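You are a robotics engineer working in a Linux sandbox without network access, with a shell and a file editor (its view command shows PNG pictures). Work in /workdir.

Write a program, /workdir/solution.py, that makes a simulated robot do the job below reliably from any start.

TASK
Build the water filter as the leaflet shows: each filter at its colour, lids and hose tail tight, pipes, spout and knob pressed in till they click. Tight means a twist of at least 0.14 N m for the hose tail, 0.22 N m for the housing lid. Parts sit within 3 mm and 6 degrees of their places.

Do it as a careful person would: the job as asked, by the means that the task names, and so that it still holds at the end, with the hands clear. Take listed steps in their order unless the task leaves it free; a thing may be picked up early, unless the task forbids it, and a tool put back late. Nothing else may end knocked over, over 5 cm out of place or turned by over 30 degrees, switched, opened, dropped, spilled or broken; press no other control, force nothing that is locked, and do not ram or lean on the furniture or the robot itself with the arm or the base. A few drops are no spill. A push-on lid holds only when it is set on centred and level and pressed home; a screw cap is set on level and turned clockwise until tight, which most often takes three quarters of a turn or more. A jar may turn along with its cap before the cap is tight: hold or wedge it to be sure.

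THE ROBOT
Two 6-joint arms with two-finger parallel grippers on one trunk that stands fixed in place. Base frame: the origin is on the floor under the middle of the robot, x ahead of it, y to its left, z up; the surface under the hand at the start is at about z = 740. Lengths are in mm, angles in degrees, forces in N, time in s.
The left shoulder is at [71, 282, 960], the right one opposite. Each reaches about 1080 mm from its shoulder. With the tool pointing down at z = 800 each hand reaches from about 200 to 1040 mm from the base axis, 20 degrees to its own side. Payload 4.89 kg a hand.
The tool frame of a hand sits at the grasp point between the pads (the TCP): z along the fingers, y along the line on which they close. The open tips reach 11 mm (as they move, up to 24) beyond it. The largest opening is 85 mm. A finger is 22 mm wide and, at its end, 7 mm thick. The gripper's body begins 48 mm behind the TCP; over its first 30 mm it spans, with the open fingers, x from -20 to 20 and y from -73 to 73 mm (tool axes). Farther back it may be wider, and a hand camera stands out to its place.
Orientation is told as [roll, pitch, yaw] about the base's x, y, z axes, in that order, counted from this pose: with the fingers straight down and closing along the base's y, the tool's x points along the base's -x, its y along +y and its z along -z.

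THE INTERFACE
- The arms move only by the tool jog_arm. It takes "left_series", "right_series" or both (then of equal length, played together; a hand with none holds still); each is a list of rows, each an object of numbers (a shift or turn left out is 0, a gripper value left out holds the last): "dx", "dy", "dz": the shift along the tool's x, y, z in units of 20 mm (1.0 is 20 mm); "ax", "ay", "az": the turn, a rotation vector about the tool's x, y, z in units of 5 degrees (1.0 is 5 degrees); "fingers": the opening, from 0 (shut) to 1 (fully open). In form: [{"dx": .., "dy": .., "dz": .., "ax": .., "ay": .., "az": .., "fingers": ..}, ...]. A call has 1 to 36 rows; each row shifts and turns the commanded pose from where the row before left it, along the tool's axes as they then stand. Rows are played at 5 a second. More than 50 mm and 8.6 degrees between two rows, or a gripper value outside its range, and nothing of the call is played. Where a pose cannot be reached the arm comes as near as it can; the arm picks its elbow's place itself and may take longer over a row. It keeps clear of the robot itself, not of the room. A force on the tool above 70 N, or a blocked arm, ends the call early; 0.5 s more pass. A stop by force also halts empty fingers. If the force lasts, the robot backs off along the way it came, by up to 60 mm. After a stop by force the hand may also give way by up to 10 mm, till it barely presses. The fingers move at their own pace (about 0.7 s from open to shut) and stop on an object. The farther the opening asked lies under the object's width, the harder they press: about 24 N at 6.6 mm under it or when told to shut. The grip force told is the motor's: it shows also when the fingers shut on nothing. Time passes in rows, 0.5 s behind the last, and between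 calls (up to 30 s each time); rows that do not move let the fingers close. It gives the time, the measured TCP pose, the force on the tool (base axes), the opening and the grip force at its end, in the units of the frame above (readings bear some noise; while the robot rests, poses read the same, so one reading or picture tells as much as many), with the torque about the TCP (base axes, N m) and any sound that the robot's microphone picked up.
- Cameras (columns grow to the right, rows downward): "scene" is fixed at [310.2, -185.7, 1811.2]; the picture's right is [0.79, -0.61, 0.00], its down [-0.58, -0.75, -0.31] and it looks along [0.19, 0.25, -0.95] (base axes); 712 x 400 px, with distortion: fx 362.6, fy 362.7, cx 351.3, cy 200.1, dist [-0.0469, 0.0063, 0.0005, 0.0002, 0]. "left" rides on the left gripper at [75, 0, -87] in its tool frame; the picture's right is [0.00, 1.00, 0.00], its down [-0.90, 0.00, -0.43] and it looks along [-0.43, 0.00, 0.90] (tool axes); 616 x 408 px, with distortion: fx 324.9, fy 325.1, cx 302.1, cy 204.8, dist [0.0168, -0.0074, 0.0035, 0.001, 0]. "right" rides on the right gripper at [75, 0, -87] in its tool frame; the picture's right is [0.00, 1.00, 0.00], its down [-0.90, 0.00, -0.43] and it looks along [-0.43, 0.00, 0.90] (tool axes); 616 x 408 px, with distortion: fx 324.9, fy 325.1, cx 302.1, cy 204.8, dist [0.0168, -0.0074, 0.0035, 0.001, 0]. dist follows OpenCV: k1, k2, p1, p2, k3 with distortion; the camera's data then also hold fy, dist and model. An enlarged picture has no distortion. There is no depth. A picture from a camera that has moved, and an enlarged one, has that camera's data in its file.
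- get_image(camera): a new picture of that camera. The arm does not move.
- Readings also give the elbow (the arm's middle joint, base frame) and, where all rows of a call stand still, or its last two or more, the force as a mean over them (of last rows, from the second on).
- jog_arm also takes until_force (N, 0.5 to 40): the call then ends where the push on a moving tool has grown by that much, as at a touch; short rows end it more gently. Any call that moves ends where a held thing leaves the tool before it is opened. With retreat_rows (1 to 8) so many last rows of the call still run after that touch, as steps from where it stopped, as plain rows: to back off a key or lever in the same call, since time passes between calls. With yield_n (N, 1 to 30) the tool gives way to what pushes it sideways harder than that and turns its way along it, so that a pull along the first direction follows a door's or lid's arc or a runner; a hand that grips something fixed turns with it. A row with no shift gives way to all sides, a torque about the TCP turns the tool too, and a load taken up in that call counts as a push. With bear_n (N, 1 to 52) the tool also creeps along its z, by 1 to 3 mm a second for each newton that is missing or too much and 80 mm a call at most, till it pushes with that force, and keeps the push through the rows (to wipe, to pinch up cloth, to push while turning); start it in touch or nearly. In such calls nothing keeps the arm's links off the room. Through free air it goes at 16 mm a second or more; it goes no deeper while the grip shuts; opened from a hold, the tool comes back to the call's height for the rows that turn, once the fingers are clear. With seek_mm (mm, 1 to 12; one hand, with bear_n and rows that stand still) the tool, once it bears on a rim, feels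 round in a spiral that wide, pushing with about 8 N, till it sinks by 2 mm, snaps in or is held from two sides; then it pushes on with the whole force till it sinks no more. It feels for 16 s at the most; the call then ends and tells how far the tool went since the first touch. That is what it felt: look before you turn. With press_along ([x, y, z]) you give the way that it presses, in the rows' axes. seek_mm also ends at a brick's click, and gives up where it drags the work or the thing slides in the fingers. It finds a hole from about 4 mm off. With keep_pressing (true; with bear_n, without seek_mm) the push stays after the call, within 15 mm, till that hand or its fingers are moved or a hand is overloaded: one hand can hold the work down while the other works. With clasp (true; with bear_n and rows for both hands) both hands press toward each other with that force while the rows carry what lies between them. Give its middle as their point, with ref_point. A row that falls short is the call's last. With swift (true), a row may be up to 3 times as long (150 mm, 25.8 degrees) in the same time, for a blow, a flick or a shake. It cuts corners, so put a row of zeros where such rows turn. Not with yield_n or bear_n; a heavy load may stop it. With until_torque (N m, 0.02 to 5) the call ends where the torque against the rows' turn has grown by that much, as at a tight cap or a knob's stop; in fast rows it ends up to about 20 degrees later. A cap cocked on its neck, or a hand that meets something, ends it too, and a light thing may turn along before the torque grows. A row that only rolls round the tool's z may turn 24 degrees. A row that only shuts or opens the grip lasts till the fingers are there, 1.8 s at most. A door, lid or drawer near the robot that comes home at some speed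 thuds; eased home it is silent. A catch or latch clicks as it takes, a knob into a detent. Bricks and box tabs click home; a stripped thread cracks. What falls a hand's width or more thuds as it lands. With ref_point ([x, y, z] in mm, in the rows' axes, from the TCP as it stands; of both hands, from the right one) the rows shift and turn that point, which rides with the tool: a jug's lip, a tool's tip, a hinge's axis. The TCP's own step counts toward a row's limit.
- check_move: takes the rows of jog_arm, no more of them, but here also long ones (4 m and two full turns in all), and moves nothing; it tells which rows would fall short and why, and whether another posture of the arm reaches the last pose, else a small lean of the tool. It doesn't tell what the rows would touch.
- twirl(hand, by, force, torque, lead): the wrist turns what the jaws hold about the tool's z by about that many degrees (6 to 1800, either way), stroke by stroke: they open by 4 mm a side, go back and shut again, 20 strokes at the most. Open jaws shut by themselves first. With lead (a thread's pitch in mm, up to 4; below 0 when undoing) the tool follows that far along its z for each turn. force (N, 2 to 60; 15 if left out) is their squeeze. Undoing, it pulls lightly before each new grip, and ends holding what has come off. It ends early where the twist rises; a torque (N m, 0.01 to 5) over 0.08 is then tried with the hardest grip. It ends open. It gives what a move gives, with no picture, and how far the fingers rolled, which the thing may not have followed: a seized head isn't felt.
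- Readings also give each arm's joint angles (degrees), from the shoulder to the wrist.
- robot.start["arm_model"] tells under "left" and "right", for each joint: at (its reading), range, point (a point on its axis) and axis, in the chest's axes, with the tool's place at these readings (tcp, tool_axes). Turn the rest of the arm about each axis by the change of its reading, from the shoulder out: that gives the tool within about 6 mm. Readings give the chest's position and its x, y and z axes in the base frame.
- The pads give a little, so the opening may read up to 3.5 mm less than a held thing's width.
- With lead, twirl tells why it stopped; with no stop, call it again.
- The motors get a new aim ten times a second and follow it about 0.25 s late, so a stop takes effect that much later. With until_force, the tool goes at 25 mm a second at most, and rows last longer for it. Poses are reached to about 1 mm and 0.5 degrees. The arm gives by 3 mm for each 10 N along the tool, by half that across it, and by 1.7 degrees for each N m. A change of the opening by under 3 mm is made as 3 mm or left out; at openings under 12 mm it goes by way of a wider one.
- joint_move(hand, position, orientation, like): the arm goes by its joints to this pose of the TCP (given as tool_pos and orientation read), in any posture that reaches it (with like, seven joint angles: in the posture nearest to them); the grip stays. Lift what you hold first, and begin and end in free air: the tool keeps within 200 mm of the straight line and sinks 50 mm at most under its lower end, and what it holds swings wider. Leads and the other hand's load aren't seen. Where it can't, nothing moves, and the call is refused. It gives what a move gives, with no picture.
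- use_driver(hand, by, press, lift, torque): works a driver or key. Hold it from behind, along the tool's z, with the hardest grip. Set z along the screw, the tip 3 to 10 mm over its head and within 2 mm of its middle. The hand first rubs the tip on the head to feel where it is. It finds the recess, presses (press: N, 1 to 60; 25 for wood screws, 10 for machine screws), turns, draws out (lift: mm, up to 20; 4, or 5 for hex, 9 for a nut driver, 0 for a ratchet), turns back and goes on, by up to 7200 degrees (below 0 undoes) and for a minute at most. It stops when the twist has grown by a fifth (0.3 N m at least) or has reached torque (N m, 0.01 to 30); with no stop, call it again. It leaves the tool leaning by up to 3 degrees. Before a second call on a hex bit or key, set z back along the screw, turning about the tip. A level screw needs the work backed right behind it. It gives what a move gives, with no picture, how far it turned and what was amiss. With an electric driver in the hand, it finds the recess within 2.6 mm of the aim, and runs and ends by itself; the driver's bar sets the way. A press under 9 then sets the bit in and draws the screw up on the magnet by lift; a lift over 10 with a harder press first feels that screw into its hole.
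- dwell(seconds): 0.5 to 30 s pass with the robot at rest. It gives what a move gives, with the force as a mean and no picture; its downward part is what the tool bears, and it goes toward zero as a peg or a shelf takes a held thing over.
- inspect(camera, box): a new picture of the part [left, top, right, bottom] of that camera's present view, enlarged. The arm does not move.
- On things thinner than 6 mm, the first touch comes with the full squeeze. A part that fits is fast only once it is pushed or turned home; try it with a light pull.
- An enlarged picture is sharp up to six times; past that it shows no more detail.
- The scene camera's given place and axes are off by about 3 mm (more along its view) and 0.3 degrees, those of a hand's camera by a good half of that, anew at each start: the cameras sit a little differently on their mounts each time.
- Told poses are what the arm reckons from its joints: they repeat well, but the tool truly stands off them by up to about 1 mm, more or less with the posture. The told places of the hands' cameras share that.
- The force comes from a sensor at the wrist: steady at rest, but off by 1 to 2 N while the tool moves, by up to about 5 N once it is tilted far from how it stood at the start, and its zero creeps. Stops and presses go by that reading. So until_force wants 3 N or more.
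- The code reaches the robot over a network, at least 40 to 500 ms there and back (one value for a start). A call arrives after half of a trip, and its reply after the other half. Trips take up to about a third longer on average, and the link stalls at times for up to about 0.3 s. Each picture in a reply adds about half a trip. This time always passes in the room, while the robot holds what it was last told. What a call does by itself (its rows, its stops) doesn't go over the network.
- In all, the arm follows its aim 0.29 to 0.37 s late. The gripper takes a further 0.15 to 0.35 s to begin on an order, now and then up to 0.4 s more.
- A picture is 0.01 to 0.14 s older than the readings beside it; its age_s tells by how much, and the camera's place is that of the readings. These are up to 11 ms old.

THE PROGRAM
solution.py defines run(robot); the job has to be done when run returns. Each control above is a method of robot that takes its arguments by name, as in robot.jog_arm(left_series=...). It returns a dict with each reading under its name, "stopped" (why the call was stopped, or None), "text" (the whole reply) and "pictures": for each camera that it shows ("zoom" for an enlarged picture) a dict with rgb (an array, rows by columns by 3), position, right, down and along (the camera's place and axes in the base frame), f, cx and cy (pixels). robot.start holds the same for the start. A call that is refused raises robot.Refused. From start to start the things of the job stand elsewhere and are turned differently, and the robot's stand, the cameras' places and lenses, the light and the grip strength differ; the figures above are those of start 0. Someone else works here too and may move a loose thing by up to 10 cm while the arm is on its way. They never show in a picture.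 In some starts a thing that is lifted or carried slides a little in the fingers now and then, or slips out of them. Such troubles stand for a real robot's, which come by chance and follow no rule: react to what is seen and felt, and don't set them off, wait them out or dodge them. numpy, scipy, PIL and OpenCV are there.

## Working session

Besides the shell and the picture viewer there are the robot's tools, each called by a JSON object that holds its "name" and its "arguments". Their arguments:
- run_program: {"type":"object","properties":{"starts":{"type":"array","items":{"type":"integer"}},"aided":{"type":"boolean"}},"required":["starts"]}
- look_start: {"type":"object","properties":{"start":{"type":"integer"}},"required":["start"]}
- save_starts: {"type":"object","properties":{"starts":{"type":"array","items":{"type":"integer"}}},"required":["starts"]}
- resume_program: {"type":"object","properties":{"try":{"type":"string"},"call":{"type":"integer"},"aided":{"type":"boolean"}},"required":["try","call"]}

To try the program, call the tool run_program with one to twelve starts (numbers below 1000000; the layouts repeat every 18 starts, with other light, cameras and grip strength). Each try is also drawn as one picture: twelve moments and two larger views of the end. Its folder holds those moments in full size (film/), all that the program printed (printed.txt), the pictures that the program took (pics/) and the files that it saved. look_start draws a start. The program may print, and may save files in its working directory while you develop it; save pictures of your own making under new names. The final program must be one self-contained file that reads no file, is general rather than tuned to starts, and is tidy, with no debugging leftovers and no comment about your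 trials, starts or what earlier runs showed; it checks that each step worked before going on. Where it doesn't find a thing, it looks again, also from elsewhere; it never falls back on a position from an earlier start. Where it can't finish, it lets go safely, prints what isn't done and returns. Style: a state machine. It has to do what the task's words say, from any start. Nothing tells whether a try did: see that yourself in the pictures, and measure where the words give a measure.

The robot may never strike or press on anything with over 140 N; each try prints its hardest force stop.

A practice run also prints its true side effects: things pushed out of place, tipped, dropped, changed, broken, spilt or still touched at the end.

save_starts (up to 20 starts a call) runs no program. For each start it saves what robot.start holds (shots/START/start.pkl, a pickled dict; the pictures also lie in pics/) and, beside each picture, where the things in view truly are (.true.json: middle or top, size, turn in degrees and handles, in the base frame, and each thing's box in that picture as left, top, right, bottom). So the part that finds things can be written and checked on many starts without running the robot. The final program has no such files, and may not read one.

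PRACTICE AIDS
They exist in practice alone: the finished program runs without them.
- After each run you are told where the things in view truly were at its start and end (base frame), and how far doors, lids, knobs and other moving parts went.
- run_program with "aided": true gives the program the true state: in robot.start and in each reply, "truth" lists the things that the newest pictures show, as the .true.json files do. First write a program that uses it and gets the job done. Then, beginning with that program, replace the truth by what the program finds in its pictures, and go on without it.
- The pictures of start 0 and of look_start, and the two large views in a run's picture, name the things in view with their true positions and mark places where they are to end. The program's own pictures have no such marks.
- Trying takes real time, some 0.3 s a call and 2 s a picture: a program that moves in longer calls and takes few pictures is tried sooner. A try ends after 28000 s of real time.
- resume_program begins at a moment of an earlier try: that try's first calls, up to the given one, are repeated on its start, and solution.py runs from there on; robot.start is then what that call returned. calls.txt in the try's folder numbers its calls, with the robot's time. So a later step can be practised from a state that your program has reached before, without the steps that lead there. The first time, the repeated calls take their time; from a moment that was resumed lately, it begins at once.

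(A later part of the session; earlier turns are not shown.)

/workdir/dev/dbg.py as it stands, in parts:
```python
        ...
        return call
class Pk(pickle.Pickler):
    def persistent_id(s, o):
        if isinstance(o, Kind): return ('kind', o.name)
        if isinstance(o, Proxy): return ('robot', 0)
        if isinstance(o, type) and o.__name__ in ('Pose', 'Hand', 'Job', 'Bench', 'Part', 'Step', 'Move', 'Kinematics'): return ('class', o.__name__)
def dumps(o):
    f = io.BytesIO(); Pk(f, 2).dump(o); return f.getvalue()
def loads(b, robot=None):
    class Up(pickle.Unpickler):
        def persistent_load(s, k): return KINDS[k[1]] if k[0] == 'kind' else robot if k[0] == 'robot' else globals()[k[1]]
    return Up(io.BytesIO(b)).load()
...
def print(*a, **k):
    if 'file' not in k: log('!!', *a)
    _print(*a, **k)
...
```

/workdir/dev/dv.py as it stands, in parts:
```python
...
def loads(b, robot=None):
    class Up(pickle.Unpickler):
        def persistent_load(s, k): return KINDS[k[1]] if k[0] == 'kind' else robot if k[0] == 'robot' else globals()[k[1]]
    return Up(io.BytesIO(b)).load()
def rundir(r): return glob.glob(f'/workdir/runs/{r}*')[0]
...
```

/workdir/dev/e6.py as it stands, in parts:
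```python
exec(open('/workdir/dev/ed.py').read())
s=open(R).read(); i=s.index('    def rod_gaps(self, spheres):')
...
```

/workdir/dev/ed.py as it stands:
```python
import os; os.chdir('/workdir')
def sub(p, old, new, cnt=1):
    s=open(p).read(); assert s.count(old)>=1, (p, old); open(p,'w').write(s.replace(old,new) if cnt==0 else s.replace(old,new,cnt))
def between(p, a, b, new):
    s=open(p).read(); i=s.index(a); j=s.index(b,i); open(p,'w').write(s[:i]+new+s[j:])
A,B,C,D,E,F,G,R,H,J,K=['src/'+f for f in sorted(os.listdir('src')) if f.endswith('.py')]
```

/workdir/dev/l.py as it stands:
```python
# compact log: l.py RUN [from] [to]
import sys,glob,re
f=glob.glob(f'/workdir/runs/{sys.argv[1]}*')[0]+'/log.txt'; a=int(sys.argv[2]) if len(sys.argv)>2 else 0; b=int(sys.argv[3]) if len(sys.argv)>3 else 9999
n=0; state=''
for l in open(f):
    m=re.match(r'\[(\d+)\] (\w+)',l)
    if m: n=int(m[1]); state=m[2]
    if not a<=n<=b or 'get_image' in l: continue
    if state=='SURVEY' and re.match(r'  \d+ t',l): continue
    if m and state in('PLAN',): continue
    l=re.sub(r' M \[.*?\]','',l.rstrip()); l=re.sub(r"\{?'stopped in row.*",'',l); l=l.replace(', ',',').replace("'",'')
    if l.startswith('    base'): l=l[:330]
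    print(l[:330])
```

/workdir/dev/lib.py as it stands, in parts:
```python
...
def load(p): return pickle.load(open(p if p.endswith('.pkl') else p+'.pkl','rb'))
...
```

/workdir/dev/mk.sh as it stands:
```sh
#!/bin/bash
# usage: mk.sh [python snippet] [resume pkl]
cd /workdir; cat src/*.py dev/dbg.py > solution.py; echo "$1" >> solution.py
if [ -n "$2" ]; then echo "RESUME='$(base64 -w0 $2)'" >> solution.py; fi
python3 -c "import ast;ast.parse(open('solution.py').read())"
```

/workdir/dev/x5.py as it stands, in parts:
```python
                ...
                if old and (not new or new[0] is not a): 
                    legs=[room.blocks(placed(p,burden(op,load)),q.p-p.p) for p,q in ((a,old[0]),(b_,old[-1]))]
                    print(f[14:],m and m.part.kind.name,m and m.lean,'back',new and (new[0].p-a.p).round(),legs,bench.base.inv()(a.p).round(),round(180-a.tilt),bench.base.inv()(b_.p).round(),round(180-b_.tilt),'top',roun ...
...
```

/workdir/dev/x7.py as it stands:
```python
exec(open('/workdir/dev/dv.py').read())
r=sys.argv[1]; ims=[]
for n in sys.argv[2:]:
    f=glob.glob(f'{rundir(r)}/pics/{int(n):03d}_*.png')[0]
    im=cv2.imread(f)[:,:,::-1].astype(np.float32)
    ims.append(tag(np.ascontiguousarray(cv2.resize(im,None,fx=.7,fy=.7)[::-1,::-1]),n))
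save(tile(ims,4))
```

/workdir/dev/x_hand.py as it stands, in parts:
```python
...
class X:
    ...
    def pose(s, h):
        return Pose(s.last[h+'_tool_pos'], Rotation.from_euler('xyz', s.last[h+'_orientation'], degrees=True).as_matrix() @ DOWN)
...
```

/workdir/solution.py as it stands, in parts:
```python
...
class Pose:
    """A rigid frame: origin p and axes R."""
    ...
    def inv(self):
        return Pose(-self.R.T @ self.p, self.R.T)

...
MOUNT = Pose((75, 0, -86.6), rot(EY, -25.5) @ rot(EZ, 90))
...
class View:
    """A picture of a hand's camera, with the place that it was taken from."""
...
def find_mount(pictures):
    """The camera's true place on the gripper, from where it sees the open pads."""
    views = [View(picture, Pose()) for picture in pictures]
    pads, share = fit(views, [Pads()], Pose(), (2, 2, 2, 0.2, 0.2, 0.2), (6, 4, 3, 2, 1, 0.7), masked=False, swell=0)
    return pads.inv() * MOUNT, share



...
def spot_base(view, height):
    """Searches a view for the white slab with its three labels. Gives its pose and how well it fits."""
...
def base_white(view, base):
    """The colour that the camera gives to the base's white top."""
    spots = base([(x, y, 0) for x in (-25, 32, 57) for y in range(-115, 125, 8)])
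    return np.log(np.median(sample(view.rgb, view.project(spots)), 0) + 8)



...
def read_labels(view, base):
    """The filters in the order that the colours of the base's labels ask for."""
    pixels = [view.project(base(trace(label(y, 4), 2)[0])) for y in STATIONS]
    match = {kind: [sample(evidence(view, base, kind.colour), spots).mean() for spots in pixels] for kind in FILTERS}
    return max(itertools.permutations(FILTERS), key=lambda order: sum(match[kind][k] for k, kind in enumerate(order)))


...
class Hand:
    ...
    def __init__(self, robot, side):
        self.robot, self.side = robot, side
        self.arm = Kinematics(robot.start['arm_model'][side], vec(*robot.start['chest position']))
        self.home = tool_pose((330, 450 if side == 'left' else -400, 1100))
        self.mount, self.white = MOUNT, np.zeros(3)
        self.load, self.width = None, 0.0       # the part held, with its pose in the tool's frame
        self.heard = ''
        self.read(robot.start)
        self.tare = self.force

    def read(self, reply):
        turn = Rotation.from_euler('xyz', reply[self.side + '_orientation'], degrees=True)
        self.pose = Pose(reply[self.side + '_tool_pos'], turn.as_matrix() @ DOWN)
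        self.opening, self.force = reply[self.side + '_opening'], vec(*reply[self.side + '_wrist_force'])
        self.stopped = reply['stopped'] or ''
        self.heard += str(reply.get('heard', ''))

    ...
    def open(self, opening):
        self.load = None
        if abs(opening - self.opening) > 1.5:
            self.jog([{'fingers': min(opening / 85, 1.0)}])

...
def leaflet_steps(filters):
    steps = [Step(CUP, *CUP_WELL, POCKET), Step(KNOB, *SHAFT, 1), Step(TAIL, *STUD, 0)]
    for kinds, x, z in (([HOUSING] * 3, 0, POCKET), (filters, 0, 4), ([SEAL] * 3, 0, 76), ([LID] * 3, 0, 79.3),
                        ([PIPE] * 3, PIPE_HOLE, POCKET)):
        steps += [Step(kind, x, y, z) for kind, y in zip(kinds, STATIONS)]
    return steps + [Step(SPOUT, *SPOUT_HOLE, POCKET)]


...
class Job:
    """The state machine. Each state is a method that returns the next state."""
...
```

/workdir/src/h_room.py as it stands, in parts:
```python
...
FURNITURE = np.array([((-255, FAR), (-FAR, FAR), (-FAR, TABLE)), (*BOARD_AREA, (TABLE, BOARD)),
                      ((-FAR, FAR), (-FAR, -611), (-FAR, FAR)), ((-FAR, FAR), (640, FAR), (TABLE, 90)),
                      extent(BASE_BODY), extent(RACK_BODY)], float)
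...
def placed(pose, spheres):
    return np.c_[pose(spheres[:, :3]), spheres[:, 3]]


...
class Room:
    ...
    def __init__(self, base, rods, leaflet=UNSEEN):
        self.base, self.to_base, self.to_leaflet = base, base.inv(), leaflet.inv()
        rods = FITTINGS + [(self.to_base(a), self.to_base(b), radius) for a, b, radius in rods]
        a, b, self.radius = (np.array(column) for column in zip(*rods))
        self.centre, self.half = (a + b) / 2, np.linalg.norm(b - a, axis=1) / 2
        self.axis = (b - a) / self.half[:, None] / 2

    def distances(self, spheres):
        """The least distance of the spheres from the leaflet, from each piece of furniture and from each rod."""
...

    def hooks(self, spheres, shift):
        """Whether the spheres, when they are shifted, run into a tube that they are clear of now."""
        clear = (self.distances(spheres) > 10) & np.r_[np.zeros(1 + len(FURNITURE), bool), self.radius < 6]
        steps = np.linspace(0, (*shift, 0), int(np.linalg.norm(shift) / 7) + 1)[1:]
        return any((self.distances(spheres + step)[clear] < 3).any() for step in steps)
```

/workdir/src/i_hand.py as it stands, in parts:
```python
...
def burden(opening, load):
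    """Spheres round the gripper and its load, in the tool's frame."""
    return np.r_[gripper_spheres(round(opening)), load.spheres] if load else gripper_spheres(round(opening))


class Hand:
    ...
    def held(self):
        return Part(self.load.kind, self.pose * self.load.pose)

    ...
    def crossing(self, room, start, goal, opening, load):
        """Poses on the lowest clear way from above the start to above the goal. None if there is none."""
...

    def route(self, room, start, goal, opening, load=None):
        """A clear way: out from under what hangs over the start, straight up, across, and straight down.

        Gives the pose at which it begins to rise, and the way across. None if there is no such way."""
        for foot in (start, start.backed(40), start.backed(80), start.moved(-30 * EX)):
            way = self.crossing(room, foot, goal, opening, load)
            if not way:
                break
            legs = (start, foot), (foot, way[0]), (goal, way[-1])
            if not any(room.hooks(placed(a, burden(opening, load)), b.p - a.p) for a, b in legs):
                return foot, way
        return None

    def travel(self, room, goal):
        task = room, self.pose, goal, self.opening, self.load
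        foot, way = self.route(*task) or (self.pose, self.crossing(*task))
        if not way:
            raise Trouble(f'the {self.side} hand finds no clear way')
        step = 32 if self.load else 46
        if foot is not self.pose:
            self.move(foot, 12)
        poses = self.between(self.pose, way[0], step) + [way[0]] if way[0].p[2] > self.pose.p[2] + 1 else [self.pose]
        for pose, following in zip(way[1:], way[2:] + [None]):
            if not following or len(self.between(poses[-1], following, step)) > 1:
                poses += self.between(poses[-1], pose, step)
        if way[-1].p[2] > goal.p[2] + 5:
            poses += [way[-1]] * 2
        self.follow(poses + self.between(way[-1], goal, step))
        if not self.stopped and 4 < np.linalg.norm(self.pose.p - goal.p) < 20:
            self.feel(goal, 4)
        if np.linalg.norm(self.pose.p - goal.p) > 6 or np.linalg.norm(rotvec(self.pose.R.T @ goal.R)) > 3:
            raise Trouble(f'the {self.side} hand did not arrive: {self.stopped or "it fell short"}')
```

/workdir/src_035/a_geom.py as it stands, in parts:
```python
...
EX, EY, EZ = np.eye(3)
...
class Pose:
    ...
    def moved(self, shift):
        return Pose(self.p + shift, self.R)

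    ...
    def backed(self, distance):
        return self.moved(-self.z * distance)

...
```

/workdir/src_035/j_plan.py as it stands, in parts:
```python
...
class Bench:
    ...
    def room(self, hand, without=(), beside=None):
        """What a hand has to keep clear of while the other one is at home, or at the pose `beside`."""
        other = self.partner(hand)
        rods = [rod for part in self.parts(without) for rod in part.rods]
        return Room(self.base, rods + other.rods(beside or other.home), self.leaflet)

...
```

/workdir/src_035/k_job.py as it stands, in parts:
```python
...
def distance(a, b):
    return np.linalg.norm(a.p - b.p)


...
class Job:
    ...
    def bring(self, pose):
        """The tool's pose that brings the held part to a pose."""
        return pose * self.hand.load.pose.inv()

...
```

View /workdir/dev/v.png

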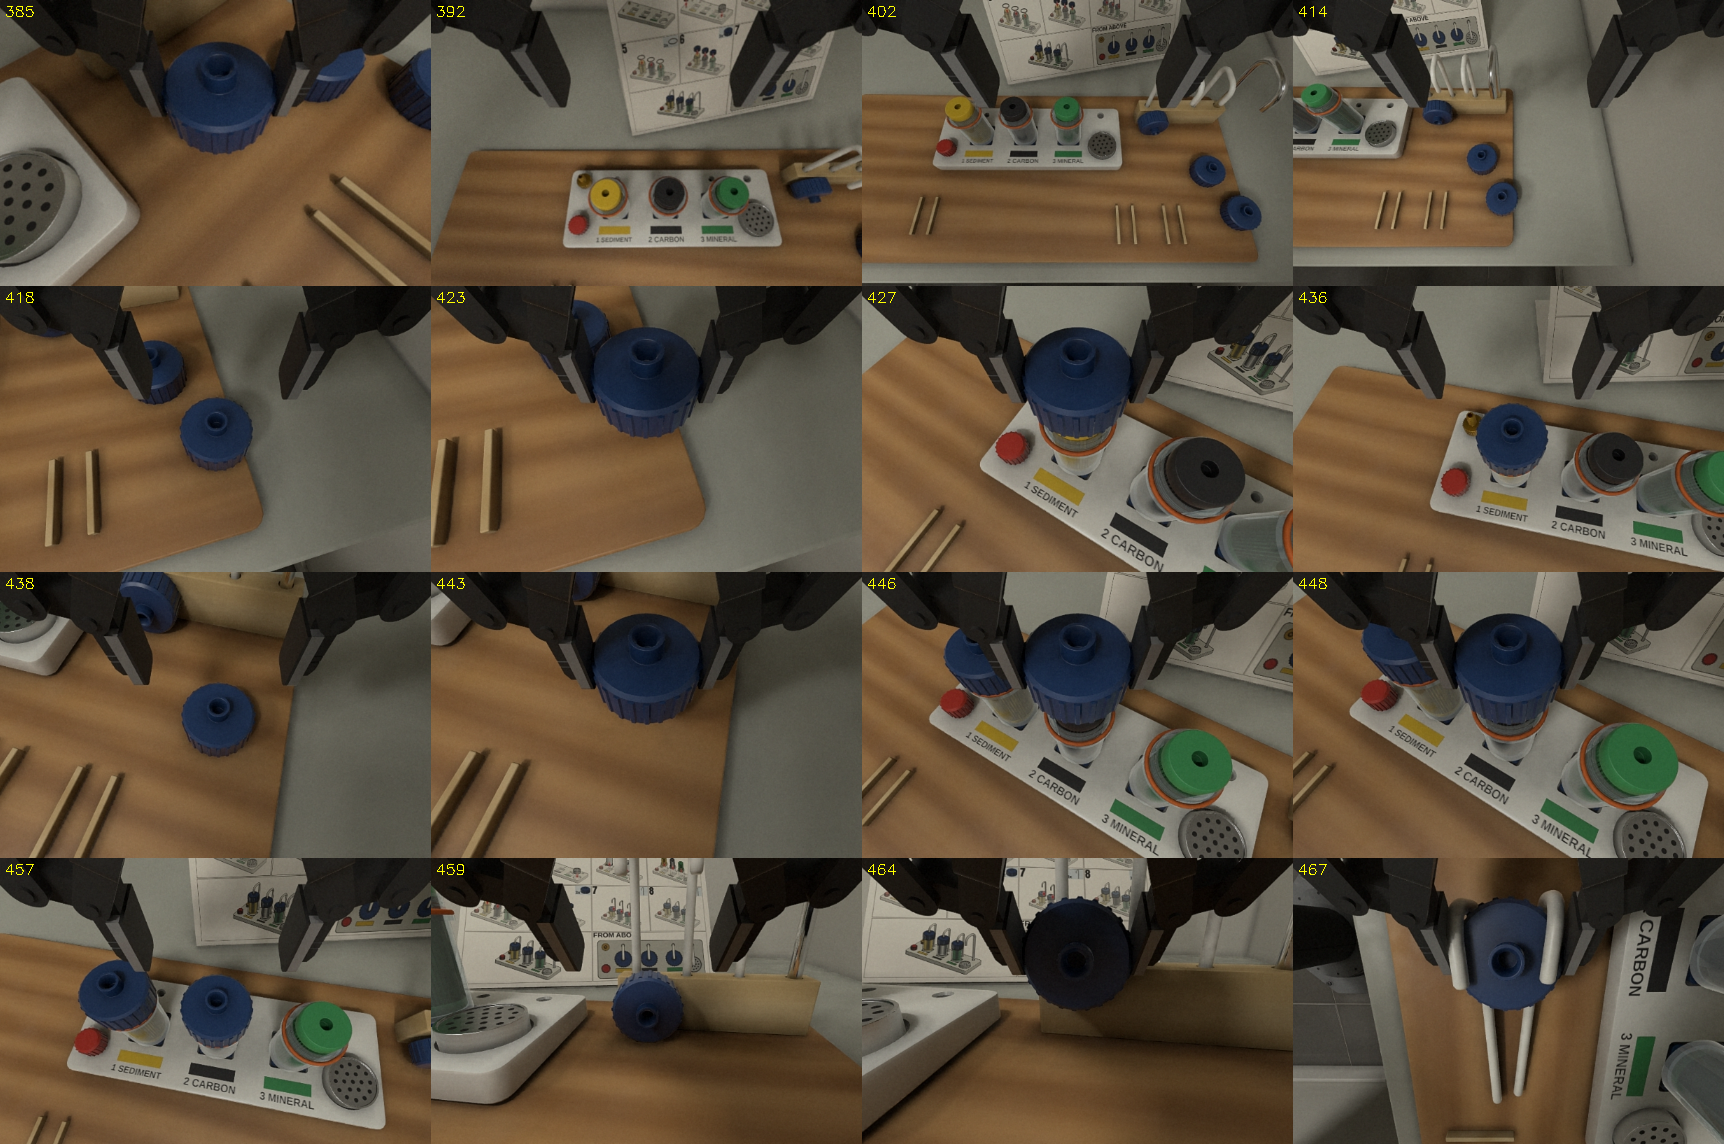

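```bash
cd /workdir && cat > dev/rebuild.py <<'EOF'
# rebuild.py RUN START CALL NDONE : a RESUME pickle for an unaided try
exec(open('/workdir/dev/dv.py').read())
src=open('/workdir/dev/dbg.py').read()
class Proxy: pass
exec(src[src.index('class Pk'):src.index('def loads')])
r,start,call,ndone=sys.argv[1],int(sys.argv[2]),int(sys.argv[3]),int(sys.argv[4])
rob=Proxy(); rob.start=pickle.load(open(f'/workdir/shots/{start}/start.pkl','rb'))
job=Job(rob)
def pic(f):
    d=json.load(open(f[:-4]+'.json')); d['rgb']=cv2.imread(f)[:,:,::-1].copy(); return d
def tool(p):
    cam=Pose(p['position'],np.c_[p['right'],p['down'],p['along']]); return cam*MOUNT.inv()
files=sorted(glob.glob(rundir(r)+'/pics/0[0-2]*_*.png'))
for h in job.hands:
    own=[pic(f) for f in files if h.side in f and '000_' not in f][:5 if h.side=='left' else 3]
    h.mount=find_mount(own)[0]
    v=View(own[0],tool(own[0]),h.mount)
    if h.side=='left':
        base,share=spot_base(v,774); print(share,base.p,base.yaw)
    h.white=base_white(v,base)
    if h.side=='left': job.bench.steps=leaflet_steps(read_labels(View(own[0],tool(own[0]),h.mount,85,h.white),base))
job.bench.base=base; job.surveys=1; job.hand=job.hands[1]
for s in job.bench.steps[:ndone]: s.done=True
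print([s.kind.name for s in job.bench.steps[6:9]])
pickle.dump((call,'survey',dumps(job)),open('/workdir/dev/re.pkl','wb'))
EOF
python3 dev/rebuild.py 035_start420 420 457 14 && dev/mk.sh "_survey=Job.survey
def survey(self):
    if not hasattr(self,'fresh'):
        self.fresh=1; rep=self.robot.dwell(seconds=0.5)
        for h in self.hands: h.read(rep)
    return _survey(self)
Job.survey=survey
STOP=lambda j,n: j.bench.steps[14].done" dev/re.pkl; tail -c 300 solution.py | head -c 100
```

```text
0.9639519359145527 [730.63171029  19.65107354 772.86152195] 0.041369847529904316
['sediment filter', 'carbon filter', 'mineral filter']
J1YmpiAQAAiXViZVgGAAAAZmFpbGVkcgsDAABdcgwDAAB1YlgEAAAAaGFuZHINAwAAaKZYBAAAAG1vdmVyDgMAAE5YBwAAAHN1cn
```

{"name": "resume_program", "arguments": {"try": "035_start420", "call": 457, "aided": true}}

```text
start 420: the program ran to its end; ended at 1151 s after 28 calls; force stops 0; side effects: none; picture: runs/040_start420/film.png
truly, at the start (base frame, mm): drip cup middle [602.0, -46.0, 763.0], turned 83.0 degrees; filter housing middle [778.0, 409.0, 802.0], turned -115.0 degrees; sediment filter middle [734.0, 239.0, 798.0], turned -38.0 degrees; housing seal middle [581.0, 185.0, 761.0], turned -90.0 degrees; filter housing middle [689.0, 360.0, 802.0], turned -91.0 degrees; carbon filter middle [558.0, 257.0, 798.0], turned -54.0 degrees; housing seal middle [566.0, -168.0, 761.0], turned -90.0 degrees; filter housing middle [565.0, 362.0, 802.0], turned -167.0 degrees; mineral filter middle [838.0, 175.0, 798.0], turned 40.0 degrees; housing seal middle [566.0, -252.0, 761.0], turned -90.0 degrees; hose tail middle [613.0, 102.0, 763.0], turned 23.0 degrees; flow knob middle [596.0, 10.0, 760.0], turned -90.0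 degrees; housing lid middle [676.0, -238.0, 768.0], turned -49.0 degrees; link pipe middle [761.0, -221.0, 835.0], turned -90.0 degrees; housing lid middle [661.0, -330.0, 768.0], turned -90.0 degrees; link pipe middle [761.0, -267.0, 835.0], turned -90.0 degrees
truly, at the end (base frame, mm): drip cup middle [707.0, -130.0, 773.0], turned 38.0 degrees; filter housing middle [731.0, 20.0, 812.0], turned -179.0 degrees; sediment filter middle [730.0, 104.0, 826.0], turned -48.0 degrees; housing seal middle [730.0, 105.0, 852.0], turned -104.0 degrees; filter housing middle [731.0, -65.0, 812.0], turned -179.0 degrees; carbon filter middle [730.0, 19.0, 826.0], turned -68.0 degrees; housing seal middle [731.0, 20.0, 852.0], turned -115.0 degrees; filter housing middle [731.0, 105.0, 812.0], turned -179.0 degrees; mineral filter middle [731.0, -66.0, 826.0], turned 25.0 degrees; housing seal middle [731.0, -65.0, 852.0], turned -112.0 degrees; hose tail middle [773.0, 162.0, 792.0], turned 67.0 degrees; flow knob middle [699.0, 162.0, 785.0], turned -90.0 degrees; housing lid middle [731.0, -65.0, 871.0], turned -114.0 degrees; link pipe middle [552.0, -33.0, 754.0], turned -26.0 degrees; housing lid middle [731.0, 20.0, 871.0], turned -87.0 degrees; link pipe middle [636.0, -28.0, 754.0], turned 54.0 degrees
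undone [15, 16, 17, 18]
```

```bash
cd /workdir && for r in 035_start420 035_start419; do paste -d: <(grep get_image runs/$r/calls.txt | cut -d' ' -f1) <(ls runs/$r/pics/*.png | sed 's/.*\///;s/_.*//' | grep -v 000) | tr '\n' ' ' | grep -o '[0-9]*:4[2-6][0-9]' | tr '\n' ' '; echo; done; grep -n '^\[' runs/040_start420/log.txt;  python3 dev/x7.py 035_start419 374 376 386 405 409 414 416 418 427 431 437 439
```

```text
379:423 381:425 383:427 391:436 393:438 398:443 400:446 402:448 410:457 412:459 417:464 419:467 
383:427 387:431 392:437 394:439 400:445 405:450 407:452 409:454 417:463 
1:[457] SURVEY 
19:[473] PLAN 
20:[473] APPROACH lid left spin 330 lean 0 cost 0.9 drop 0.0 seat from [730.2, -64.7, 872.0] to [730.2, -64.7, 853.4]
25:[476] GRASP 
29:[479] LOWER gap 0.7 off [0.3, -0.2]
31:[480] SCREW gap 0.7 off [0.3, -0.2]
35:[483] RELEASE 
37:[484] CHECK 
```

View /workdir/dev/v.png

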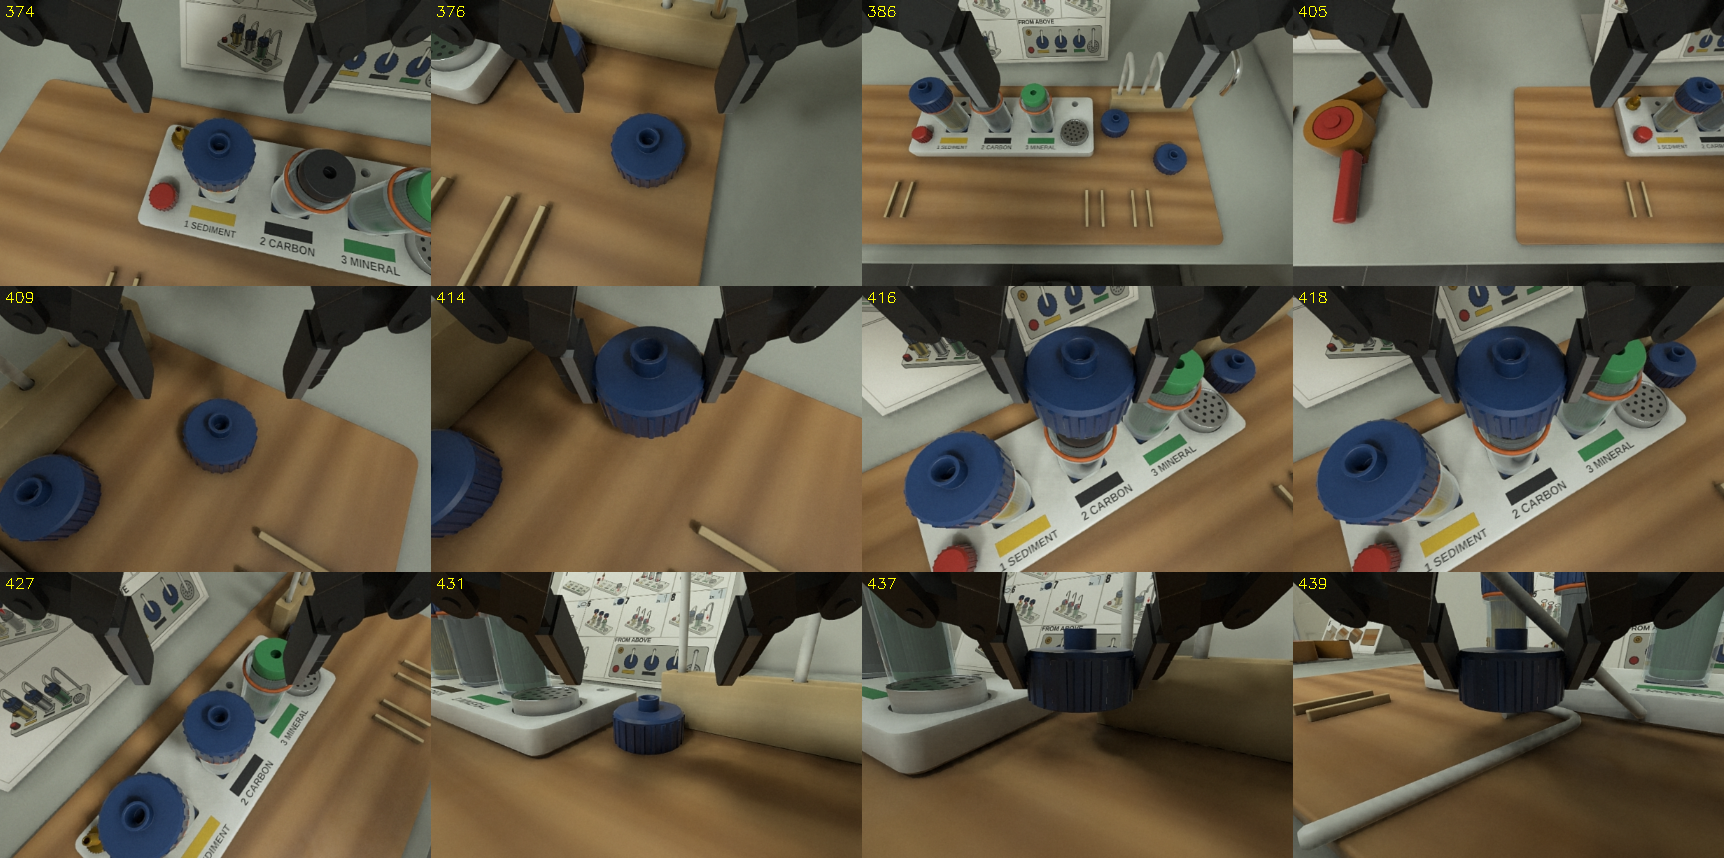

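```bash
cd /workdir && cat > dev/fresh.py <<'EOF'
_survey=Job.survey
def survey(self):
    if not hasattr(self,'fresh'):
        self.fresh=1; rep=self.robot.dwell(seconds=0.5)
        for h in self.hands: h.read(rep)
        self.hand=max(self.hands,key=lambda h: distance(h.pose,h.home))
    return _survey(self)
Job.survey=survey
EOF
python3 dev/rebuild.py 035_start420 420 410 14 && dev/mk.sh "$(cat dev/fresh.py)
STOP=lambda j,n: j.bench.steps[14].done" dev/re.pkl
```

```text
0.9639519359145527 [730.63171029  19.65107354 772.86152195] 0.041369847529904316
['sediment filter', 'carbon filter', 'mineral filter']
```

{"name": "resume_program", "arguments": {"try": "035_start420", "call": 410, "aided": true}}

```text
start 420: the program ran to its end; ended at 1094 s after 53 calls; force stops 0; side effects: none; picture: runs/041_start420/film.png
truly, at the start (base frame, mm): drip cup middle [602.0, -46.0, 763.0], turned 83.0 degrees; filter housing middle [778.0, 409.0, 802.0], turned -115.0 degrees; sediment filter middle [734.0, 239.0, 798.0], turned -38.0 degrees; housing seal middle [581.0, 185.0, 761.0], turned -90.0 degrees; filter housing middle [689.0, 360.0, 802.0], turned -91.0 degrees; carbon filter middle [558.0, 257.0, 798.0], turned -54.0 degrees; housing seal middle [566.0, -168.0, 761.0], turned -90.0 degrees; filter housing middle [565.0, 362.0, 802.0], turned -167.0 degrees; mineral filter middle [838.0, 175.0, 798.0], turned 40.0 degrees; housing seal middle [566.0, -252.0, 761.0], turned -90.0 degrees; hose tail middle [613.0, 102.0, 763.0], turned 23.0 degrees; flow knob middle [596.0, 10.0, 760.0], turned -90.0 degrees; housing lid middle [676.0, -238.0, 768.0], turned -49.0 degrees; link pipe middle [761.0, -221.0, 835.0], turned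 -90.0 degrees; housing lid middle [661.0, -330.0, 768.0], turned -90.0 degrees; link pipe middle [761.0, -267.0, 835.0], turned -90.0 degrees
truly, at the end (base frame, mm): drip cup middle [707.0, -130.0, 773.0], turned 38.0 degrees; filter housing middle [731.0, 20.0, 812.0], turned -179.0 degrees; sediment filter middle [730.0, 104.0, 826.0], turned -48.0 degrees; housing seal middle [730.0, 105.0, 852.0], turned -104.0 degrees; filter housing middle [731.0, -65.0, 812.0], turned -179.0 degrees; carbon filter middle [730.0, 19.0, 826.0], turned -68.0 degrees; housing seal middle [731.0, 20.0, 852.0], turned -115.0 degrees; filter housing middle [731.0, 105.0, 812.0], turned -179.0 degrees; mineral filter middle [731.0, -65.0, 826.0], turned 28.0 degrees; housing seal middle [731.0, -64.0, 852.0], turned -117.0 degrees; hose tail middle [773.0, 162.0, 792.0], turned 67.0 degrees; flow knob middle [699.0, 162.0, 785.0], turned -90.0 degrees; housing lid middle [731.0, -65.0, 871.0], turned 135.0 degrees; link pipe middle [632.0, 65.0, 754.0], turned 132.0 degrees; housing lid middle [731.0, 20.0, 871.0], turned -87.0 degrees; link pipe middle [527.0, 26.0, 754.0], turned -121.0 degrees
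undone [15, 16, 17, 18]
```

```bash
cd /workdir && python3 dev/l.py 041 | cut -c1-200 | head -60; python3 dev/rebuild.py 035_start419 419 383 14 && dev/mk.sh "$(cat dev/fresh.py)
STOP=lambda j,n: j.bench.steps[14].done" dev/re.pkl
```

```text
[410] SURVEY
    base [730.9,20.3,773.8] -0.13 [(lid,21,-255,90),(link,30,-241,1),(link,30,-287,1),(link,30,-333,1),(spou,18,-380,1)]
[427] APPROACH lid left spin 180 lean 45 cost 13.4 drop 0.0 aside from [751.6,-234.8,777.9] to [593.9,20.6,749.8]
  428 t964.4 l 1  [537.8,470.5,1088.9] [0.0,-0.1,0.4] F [0.8,0.2,1.2] op 72.0 0.1
  429 t969.8 l 23  [693.4,-241.2,838.8] [-0.2,-45.1,5.7] F [1.9,-1.0,1.7] op 72.0
    sight 1.02 [0.1,0.7,-0.3] [-2.0,0.0,-0.0] err [0.1,-1.0,-0.3] tilt 90.0/90
[430] GRASP
  431 t971.0 l 1  [707.0,-242.0,827.2] [-0.2,-45.0,7.9] F [1.9,-1.0,1.9] op 72.0
  432 t974.0 l 11 {until_force: 6} [745.4,-236.2,788.2] [0.4,-45.3,7.5] F [1.9,-1.6,2.3] op 72.0 0.1
  433 t976.0 l 1  [745.4,-236.2,788.5] [0.4,-45.4,7.5] F [1.8,-1.7,1.8] op 57.3 23.7
  434 t977.3 l 3  [745.6,-237.1,817.9] [0.3,-45.3,7.4] F [1.1,-0.7,0.5] op 57.3 24.2
    gauge 0.6 vs nominal [-0.8,0.0,1.2] [0.0,-0.5,0.0] err [-0.5,-0.3,0.1] tilt 89.8/90
[435] CARRY gap 58.2 off [175.1,-254.6]
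  436 t985.6 l 35  [593.2,10.7,804.2] [-0.2,44.7,-90.2] F [-2.2,0.1,3.5] op 57.3 23.6
[436] AIM gap 30.7 off [-0.8,-0.0]
    gauge 0.75 vs nominal [0.7,0.0,-0.2] [0.0,-0.6,-0.0] err [0.2,0.0,-2.1] tilt 0.3/1
  438 t986.8 l 1  [593.4,9.2,805.5] [-0.2,44.6,-90.1] F [-1.7,-0.4,2.9] op 57.3 23.7
[438] LOWER gap 30.5 off [-0.6,-0.1]
  439 t989.9 l 14 {until_force: 5} [593.7,9.5,782.6] [0.4,44.3,-89.8] F [-1.3,0.1,3.6] op 57.3 22.8 row 12: TOUCH 
[439] RELEASE gap 7.6 off [-0.1,0.1]
  440 t991.2 l 1  [593.6,9.5,782.7] [0.4,44.3,-89.7] F [-1.3,0.1,3.3] op 71.3 0.1
  441 t993.0 l 5  [592.8,-39.0,833.2] [0.3,44.3,-89.8] F [-1.6,-0.1,2.8] op 71.3 0.1
[441] APPROACH lid left spin 240 lean 0 cost 0.9 drop 0.0 seat from [593.9,20.6,767.6] to [730.7,-64.7,853.1]
  442 t997.9 l 17  [594.5,20.5,845.4] [-0.2,-0.1,-30.5] F [-0.3,0.1,0.0] op 71.3 0.1
    sight 1.10 [-1.5,-3.5,0.2] [-0.0,-0.0,0.0] err [3.4,-1.9,-8.2] tilt 0.0/0
[443] GRASP
  444 t999.2 l 1  [597.9,19.3,831.4] [-0.2,-0.1,-30.0] F [0.2,0.6,0.0] op 71.3
  445 t1002.4 l 12 {until_force: 6} [597.9,19.3,776.6] [0.4,0.4,-30.0] F [0.0,0.0,-0.3] op 71.3
  446 t1004.6 l 1  [598.0,19.1,777.1] [0.3,0.3,-30.0] F [0.2,0.8,3.0] op 58.0 24.3
  447 t1005.9 l 3  [597.6,19.1,806.3] [0.3,0.3,-30.0] F [0.2,0.5,-0.5] op 58.0 23.6
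    gauge 0.62 vs nominal [-0.1,-0.0,3.9] [-1.8,1.0,0.0] err [3.0,-2.6,-3.4] tilt 1.8/0
[448] CARRY gap -69.3 off [-133.2,83.9]
  449 t1009.7 l 13  [731.5,-64.2,920.4] [0.0,2.0,-30.0] F [-0.5,0.6,-0.1] op 58.0 23.4
[449] AIM gap 44.8 off [0.1,0.8]
    gauge 0.66 vs nominal [-0.1,-0.1,4.0] [-2.6,1.5,0.0] err [2.7,-1.8,-4.2] tilt 1.0/2
    find_seat 1.0 [-0.2,-0.6,-0.1] [0.0,0.0,0.2] [730.7,19.7,773.8] 0.09
  451 t1011.7 l 4  [731.9,-65.7,905.4] [0.1,3.0,-29.9] F [0.1,-0.1,0.1] op 58.0 23.8
    gauge 0.66 vs nominal [-0.2,-0.1,4.1] [-2.9,1.7,-0.0] err [2.9,-2.2,-4.1] tilt 0.4/3
    find_seat 1.0 [-0.2,-0.1,-0.1] [0.0,0.0,0.1] [730.5,19.6,773.7] 0.19
  453 t1013.1 l 1  [731.3,-66.6,905.4] [-0.3,3.5,-30.0] F [-0.7,0.1,0.1] op 58.0 23.8
[453] LOWER gap 30.2 off [-0.6,-0.8]
  454 t1016.2 l 14 {until_force: 5} [733.2,-65.9,883.6] [-0.1,3.3,-30.0] F [0.2,0.0,0.3] op 58.0 23.3 row 12: TOUCH 
[454] SCREW gap 8.3 off [1.4,-0.0]
  455 t1017.5 l 1  [732.6,-65.4,883.8] [-0.1,3.3,-29.9] F [0.2,-0.1,0.5] op 72.0
  456 t1018.5 l 1  [731.2,-65.3,887.6] [0.1,-0.1,-29.9] F [0.5,0.1,-0.1] op 72.0 0.1
  457 t1020.5 l 1  [731.0,-65.7,888.0] [0.1,-0.1,-29.9] F [1.1,0.8,0.2] op 58.0 23.8
  458 t1021.9 l 3 {bear_n: 8} [731.3,-65.7,887.8] [0.2,-0.2,-29.9] F [0.0,1.0,9.1] op 58.0 24.0
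  459 t1025.1 l 12 {bear_n: 8,until_torque: 0.3} [730.2,-66.7,884.7] [0.1,0.2,-149.7] F [-1.7,-1.2,7.2] op 58.0 23.4
  460 t1065.8 l twirl {by: 480,force: 25,torque: 0.3,lead: 3} [731.1,-65.6,881.4] [-0.3,0.4,-90.1] F [-0.1,-0.2,0.3] op 72.0   {fingers rolled: 480.0,strokes: 4}
  461 t1091.6 l twirl {by: 480,force: 25,torque: 0.3,lead: 3} [731.3,-65.9,880.5] [-0.3,0.0,-54.1] F [0.5,-0.5,0.3] op 72.4  the twist at the wrist rose to the torque asked for {fingers rolled: 120.0,
[461] RELEASE
  462 t1093.4 l 5  [731.2,-65.7,950.5] [-0.3,0.0,-54.1] F [0.2,-0.3,-0.4] op 72.4
[462] CHECK
    check 0.82 [0.2,0.1,-0.3] 0.9 err [-0.2,-0.1,-0.5] tilt 0.9/0 | goal err [-0.2,-0.4,-0.2] tilt 0.0/0
!! undone [15,16,17,18]
0.9639519359145527 [580.43764612  19.30262014 773.41271437] -0.008308400528161619
['sediment filter', 'carbon filter', 'mineral filter']
```

{"name": "resume_program", "arguments": {"try": "035_start419", "call": 383, "aided": true}}

```text
start 419: the program ran to its end; ended at 979 s after 51 calls; force stops 0; side effects: none; picture: runs/042_start419/film.png
truly, at the start (base frame, mm): drip cup middle [446.0, -85.0, 763.0], turned -90.0 degrees; filter housing middle [667.0, 401.0, 802.0], turned -119.0 degrees; sediment filter middle [539.0, 272.0, 798.0], turned -90.0 degrees; housing seal middle [431.0, 185.0, 761.0], turned -90.0 degrees; filter housing middle [360.0, 172.0, 802.0], turned 1.0 degrees; carbon filter middle [447.0, 272.0, 798.0], turned -90.0 degrees; housing seal middle [416.0, -168.0, 761.0], turned -90.0 degrees; filter housing middle [389.0, 362.0, 802.0], turned 142.0 degrees; mineral filter middle [689.0, 141.0, 798.0], turned 170.0 degrees; housing seal middle [416.0, -252.0, 761.0], turned -90.0 degrees; hose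 tail middle [456.0, 31.0, 763.0], turned 75.0 degrees; flow knob middle [406.0, -11.0, 760.0], turned 86.0 degrees; housing lid middle [499.0, -243.0, 768.0], turned -68.0 degrees; link pipe middle [611.0, -221.0, 835.0], turned -90.0 degrees; housing lid middle [511.0, -330.0, 768.0], turned -90.0 degrees; link pipe middle [611.0, -267.0, 835.0], turned -90.0 degrees
truly, at the end (base frame, mm): drip cup middle [557.0, -130.0, 773.0], turned -105.0 degrees; filter housing middle [581.0, 20.0, 812.0], turned -179.0 degrees; sediment filter middle [581.0, 104.0, 826.0], turned -101.0 degrees; housing seal middle [580.0, 105.0, 852.0], turned -106.0 degrees; filter housing middle [580.0, 105.0, 812.0], turned 1.0 degrees; carbon filter middle [579.0, 20.0, 826.0], turned -119.0 degrees; housing seal middle [580.0, 20.0, 852.0], turned -116.0 degrees; filter housing middle [581.0, -65.0, 812.0], turned 91.0 degrees; mineral filter middle [580.0, -65.0, 826.0], turned -175.0 degrees; housing seal middle [581.0, -65.0, 852.0], turned -119.0 degrees; hose tail middle [622.0, 162.0, 792.0], turned -161.0 degrees; flow knob middle [548.0, 162.0, 785.0], turned 101.0 degrees; housing lid middle [581.0, -65.0, 871.0], turned -72.0 degrees; link pipe middle [611.0, -221.0, 835.0], turned -90.0 degrees; housing lid middle [581.0, 20.0, 871.0], turned -65.0 degrees; link pipe middle [611.0, -267.0, 835.0], turned -90.0 degrees
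undone [15, 16, 17, 18]
```

```bash
cd /workdir && cat > dev/x6.py <<'EOF'
exec(open('/workdir/dev/dv.py').read())
for r,f in (('041_start420','s435_carry'),):
    _,now,b=pickle.load(open(f'/workdir/runs/{r}/{f}.pkl','rb')); job=loads(b)
    h=job.hand; m=job.move; bench=job.bench; room=bench.room(h); goal=job.bring(m.arrival); start=h.pose
    print(r,m.part.kind.name,'held',bench.base.inv()(h.held.pose.p).round(),h.held.pose.tilt)
    print('route',h.route(room,start,goal,h.opening,h.load) and (h.route(room,start,goal,h.opening,h.load)[0].p-start.p))
    for foot in (start, start.backed(40), start.backed(80), start.moved(-30 * EX), start.moved(-60*EX), start.moved(-90*EX)):
        way=h.crossing(room,foot,goal,h.opening,h.load)
        if not way: print('  no crossing'); continue
        legs = (start, foot), (foot, way[0]), (goal, way[-1])
        out=[]
        for a,b_ in legs:
            sp=placed(a,burden(h.opening,h.load)); shift=b_.p-a.p
            d0=room.distances(sp)
            steps = np.linspace(0, (*shift, 0), int(np.linalg.norm(shift) / 7) + 1)[1:]
            if not len(steps): out.append(None); continue
            dm=np.min([room.distances(sp+s) for s in steps],0)
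            bad=np.where((dm<3))[0]
            out.append([(int(k),float(round(d0[k],1)),float(round(dm[k],1)), (room.centre[k-7].round().tolist(),float(room.radius[k-7].round())) if k>=7 else None) for k in bad])
        print('  ',round(way[0].p[2]-foot.p[2]),out)
EOF
python3 dev/x6.py; python3 dev/l.py 042 | cut -c1-200 | sed -n 3,14p
```

```text
041_start420 lid held [  39. -254.   34.] 89.79057388252282
route None
   169 [None, [(6, -8.4, -6.2, None), (37, 42.1, -2.0, ([43.0, -241.0, 135.0], 4.0)), (38, 28.6, -3.8, ([29.0, -241.0, 138.0], 4.0)), (39, 18.0, -5.6, ([16.0, -241.0, 135.0], 4.0)), (40, 15.4, -5.1, ([8.0, -241.0, 127.0], 4.0)), (41, 14.9, -2.7, ([6.0, -241.0, 111.0], 4.0)), (42, 2.9, 1.9, ([53.0, -287.0, 51.0], 4.0)), (43, 51.1, -2.0, ([50.0, -287.0, 128.0], 4.0)), (44, 42.1, -4.2, ([42.0, -287.0, 136.0], 4.0)), (45, 28.7, -6.4, ([29.0, -287.0, 138.0], 4.0)), (46, 18.2, -5.7, ([16.0, -287.0, 135.0], 4.0)), (47, 15.8, -3.6, ([8.0, -287.0, 127.0], 4.0)), (48, 10.2, -3.2, ([6.0, -287.0, 111.0], 4.0))], []]
   116 [[(6, -8.4, -2.7, None)], [(39, 36.5, -3.2, ([16.0, -241.0, 135.0], 4.0)), (40, 27.8, -6.4, ([8.0, -241.0, 127.0], 4.0)), (41, 11.9, -6.0, ([6.0, -241.0, 111.0], 4.0)), (45, 45.8, 1.9, ([29.0, -287.0, 138.0], 4.0)), (46, 35.8, -8.9, ([16.0, -287.0, 135.0], 4.0)), (47, 24.9, -3.4, ([8.0, -287.0, 127.0], 4.0)), (48, 13.3, -5.3, ([6.0, -287.0, 111.0], 4.0))], []]
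   0 [[(6, -8.4, -3.2, None), (48, 10.2, 1.7, ([6.0, -287.0, 111.0], 4.0))], None, []]
   144 [[(6, -8.4, -0.9, None)], [(39, 45.6, -0.1, ([16.0, -241.0, 135.0], 4.0)), (40, 40.9, -2.4, ([8.0, -241.0, 127.0], 4.0)), (41, 33.7, -2.5, ([6.0, -241.0, 111.0], 4.0)), (46, 45.5, -4.9, ([16.0, -287.0, 135.0], 4.0)), (47, 40.9, -6.4, ([8.0, -287.0, 127.0], 4.0)), (48, 29.4, -7.1, ([6.0, -287.0, 111.0], 4.0))], []]
   19 [[(6, -8.4, -0.9, None)], [], []]
   19 [[(6, -8.4, -0.9, None)], [], []]
[400] APPROACH lid right spin 30 lean -45 cost 11.3 drop 0.0 aside from [587.0,-214.1,768.7] to [443.4,19.4,750.6]
  401 t859.6 r 1  [388.2,-327.9,1090.1] [-0.1,-0.1,0.1] F [0.4,0.5,-0.6] op 71.3 0.1
  402 t863.5 r 16  [534.1,-243.9,825.2] [0.5,-44.9,29.6] F [2.4,1.1,-0.8] op 71.3 0.1
    sight 1.01 [0.4,0.5,-0.2] [0.0,0.0,-0.0] err [-0.6,-0.6,0.6] tilt 0.0/0
[403] GRASP
  404 t864.6 r 1  [544.3,-238.6,813.9] [-0.2,-44.8,30.1] F [2.7,1.2,-1.2] op 71.3 0.1
  405 t867.5 r 11 {until_force: 6} [579.0,-219.0,776.0] [-0.3,-45.2,30.2] F [2.5,0.5,-0.6] op 71.3
  406 t869.4 r 1  [579.0,-219.1,775.9] [0.1,-45.3,29.9] F [2.3,0.2,-0.8] op 57.3 28.9
  407 t870.7 r 3  [578.8,-219.3,805.9] [0.1,-45.3,29.9] F [3.1,0.3,-1.7] op 57.3 28.5
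    gauge 0.76 vs nominal [-0.4,-0.3,-0.6] [-0.1,0.0,0.0] err [-0.2,-0.1,0.3] tilt 0.2/0
[408] CARRY gap 30.0 off [144.4,-233.4]
  409 t872.4 r 4  [554.5,-233.4,833.9] [0.1,-45.3,29.8] F [3.0,1.1,-1.8] op 57.3 29.1
```

```bash
cd /workdir && python3 - <<'EOF'
exec(open('dev/ed.py').read())
s=open(R).read(); i=s.index('    def hooks(self, spheres, shift):')
open(R,'w').write(s[:i]+'''    def meets(self, spheres, shift):
        """For each of those things, whether the spheres run into it when they are shifted."""
        steps = np.linspace(0, (*shift, 0), int(np.linalg.norm(shift) / 7) + 2)
        each = np.array([self.distances(spheres + step) for step in steps])
        return each.min(0) < np.minimum(each[0] - 4, 3)
''')
sub(R,'''        self.axis = (b - a) / self.half[:, None] / 2
''','''        self.axis = (b - a) / self.half[:, None] / 2
        self.tubes = np.r_[np.zeros(1 + len(FURNITURE), bool), self.radius < 6]
''')
between(H,'    def route(self','    def travel','''    def route(self, room, start, goal, opening, load=None):
        """A clear way: out from under the hook of any tube, straight up, across, and straight down.

        Gives the pose at which it begins to rise, and the way across. None if there is no such way."""
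        away = -room.base.R[:, 0]
        for foot in (start, start.backed(40), start.moved(60 * away), start.backed(80), start.moved(100 * away)):
            way = self.crossing(room, foot, goal, opening, load)
            if not way and foot is start:
                break
            if way:
                out, up, down = (room.meets(placed(a, burden(opening, load)), b.p - a.p)
                                 for a, b in ((start, foot), (foot, way[0]), (goal, way[-1])))
                if not out.any() and not (up | down)[room.tubes].any():
                    return foot, way
        return None

''')
EOF
sed -i 's/room.blocks(placed(p,burden(op,load)),q.p-p.p)/room.meets(placed(p,burden(op,load)),q.p-p.p).sum()/' dev/x5.py
python3 dev/x6.py | head -2; (python3 dev/x5.py 0 > /tmp/a0 2>&1 &  python3 dev/x5.py 1 > /tmp/a1 2>&1; wait); cat /tmp/a0 /tmp/a1
```

```text
041_start420 lid held [  39. -254.   34.] 89.79057388252282
route [-59.99984527   0.13626096   0.        ]
Counter({('approach', True, 0): 526, ('carry', True, 0): 454, ('survey', True, 0): 129, ('finish', True, 0): 21, 'old format': 5}) 83.04673027992249
Counter({('approach', True, 0): 526, ('carry', True, 0): 457, ('survey', True, 0): 152, ('finish', True, 0): 21, 'old format': 5, ('approach', False, None): 1}) 86.06892275810242
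```

```bash
cd /workdir && python3 dev/rebuild.py 035_start420 420 410 14 && dev/mk.sh "$(cat dev/fresh.py)
STOP=lambda j,n: j.bench.steps[14].done" dev/re.pkl
```

```text
0.9639519359145527 [730.63171029  19.65107354 772.86152195] 0.041369847529904316
['sediment filter', 'carbon filter', 'mineral filter']
```

{"name": "resume_program", "arguments": {"try": "035_start420", "call": 410, "aided": true}}

```text
start 420: the program ran to its end; ended at 1087 s after 51 calls; force stops 0; side effects: none; picture: runs/043_start420/film.png
truly, at the start (base frame, mm): drip cup middle [602.0, -46.0, 763.0], turned 83.0 degrees; filter housing middle [778.0, 409.0, 802.0], turned -115.0 degrees; sediment filter middle [734.0, 239.0, 798.0], turned -38.0 degrees; housing seal middle [581.0, 185.0, 761.0], turned -90.0 degrees; filter housing middle [689.0, 360.0, 802.0], turned -91.0 degrees; carbon filter middle [558.0, 257.0, 798.0], turned -54.0 degrees; housing seal middle [566.0, -168.0, 761.0], turned -90.0 degrees; filter housing middle [565.0, 362.0, 802.0], turned -167.0 degrees; mineral filter middle [838.0, 175.0, 798.0], turned 40.0 degrees; housing seal middle [566.0, -252.0, 761.0], turned -90.0 degrees; hose tail middle [613.0, 102.0, 763.0], turned 23.0 degrees; flow knob middle [596.0, 10.0, 760.0], turned -90.0 degrees; housing lid middle [676.0, -238.0, 768.0], turned -49.0 degrees; link pipe middle [761.0, -221.0, 835.0], turned -90.0 degrees; housing lid middle [661.0, -330.0, 768.0], turned -90.0 degrees; link pipe middle [761.0, -267.0, 835.0], turned -90.0 degrees
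truly, at the end (base frame, mm): drip cup middle [707.0, -130.0, 773.0], turned 38.0 degrees; filter housing middle [731.0, 20.0, 812.0], turned -179.0 degrees; sediment filter middle [730.0, 104.0, 826.0], turned -48.0 degrees; housing seal middle [730.0, 105.0, 852.0], turned -104.0 degrees; filter housing middle [731.0, -65.0, 812.0], turned -179.0 degrees; carbon filter middle [730.0, 19.0, 826.0], turned -68.0 degrees; housing seal middle [731.0, 20.0, 852.0], turned -115.0 degrees; filter housing middle [731.0, 105.0, 812.0], turned -179.0 degrees; mineral filter middle [732.0, -66.0, 826.0], turned 28.0 degrees; housing seal middle [731.0, -65.0, 852.0], turned -118.0 degrees; hose tail middle [773.0, 162.0, 792.0], turned 67.0 degrees; flow knob middle [699.0, 162.0, 785.0], turned -90.0 degrees; housing lid middle [731.0, -65.0, 871.0], turned 140.0 degrees; link pipe middle [761.0, -221.0, 835.0], turned -90.0 degrees; housing lid middle [731.0, 20.0, 871.0], turned -87.0 degrees; link pipe middle [761.0, -267.0, 835.0], turned -90.0 degrees
undone [15, 16, 17, 18]
```

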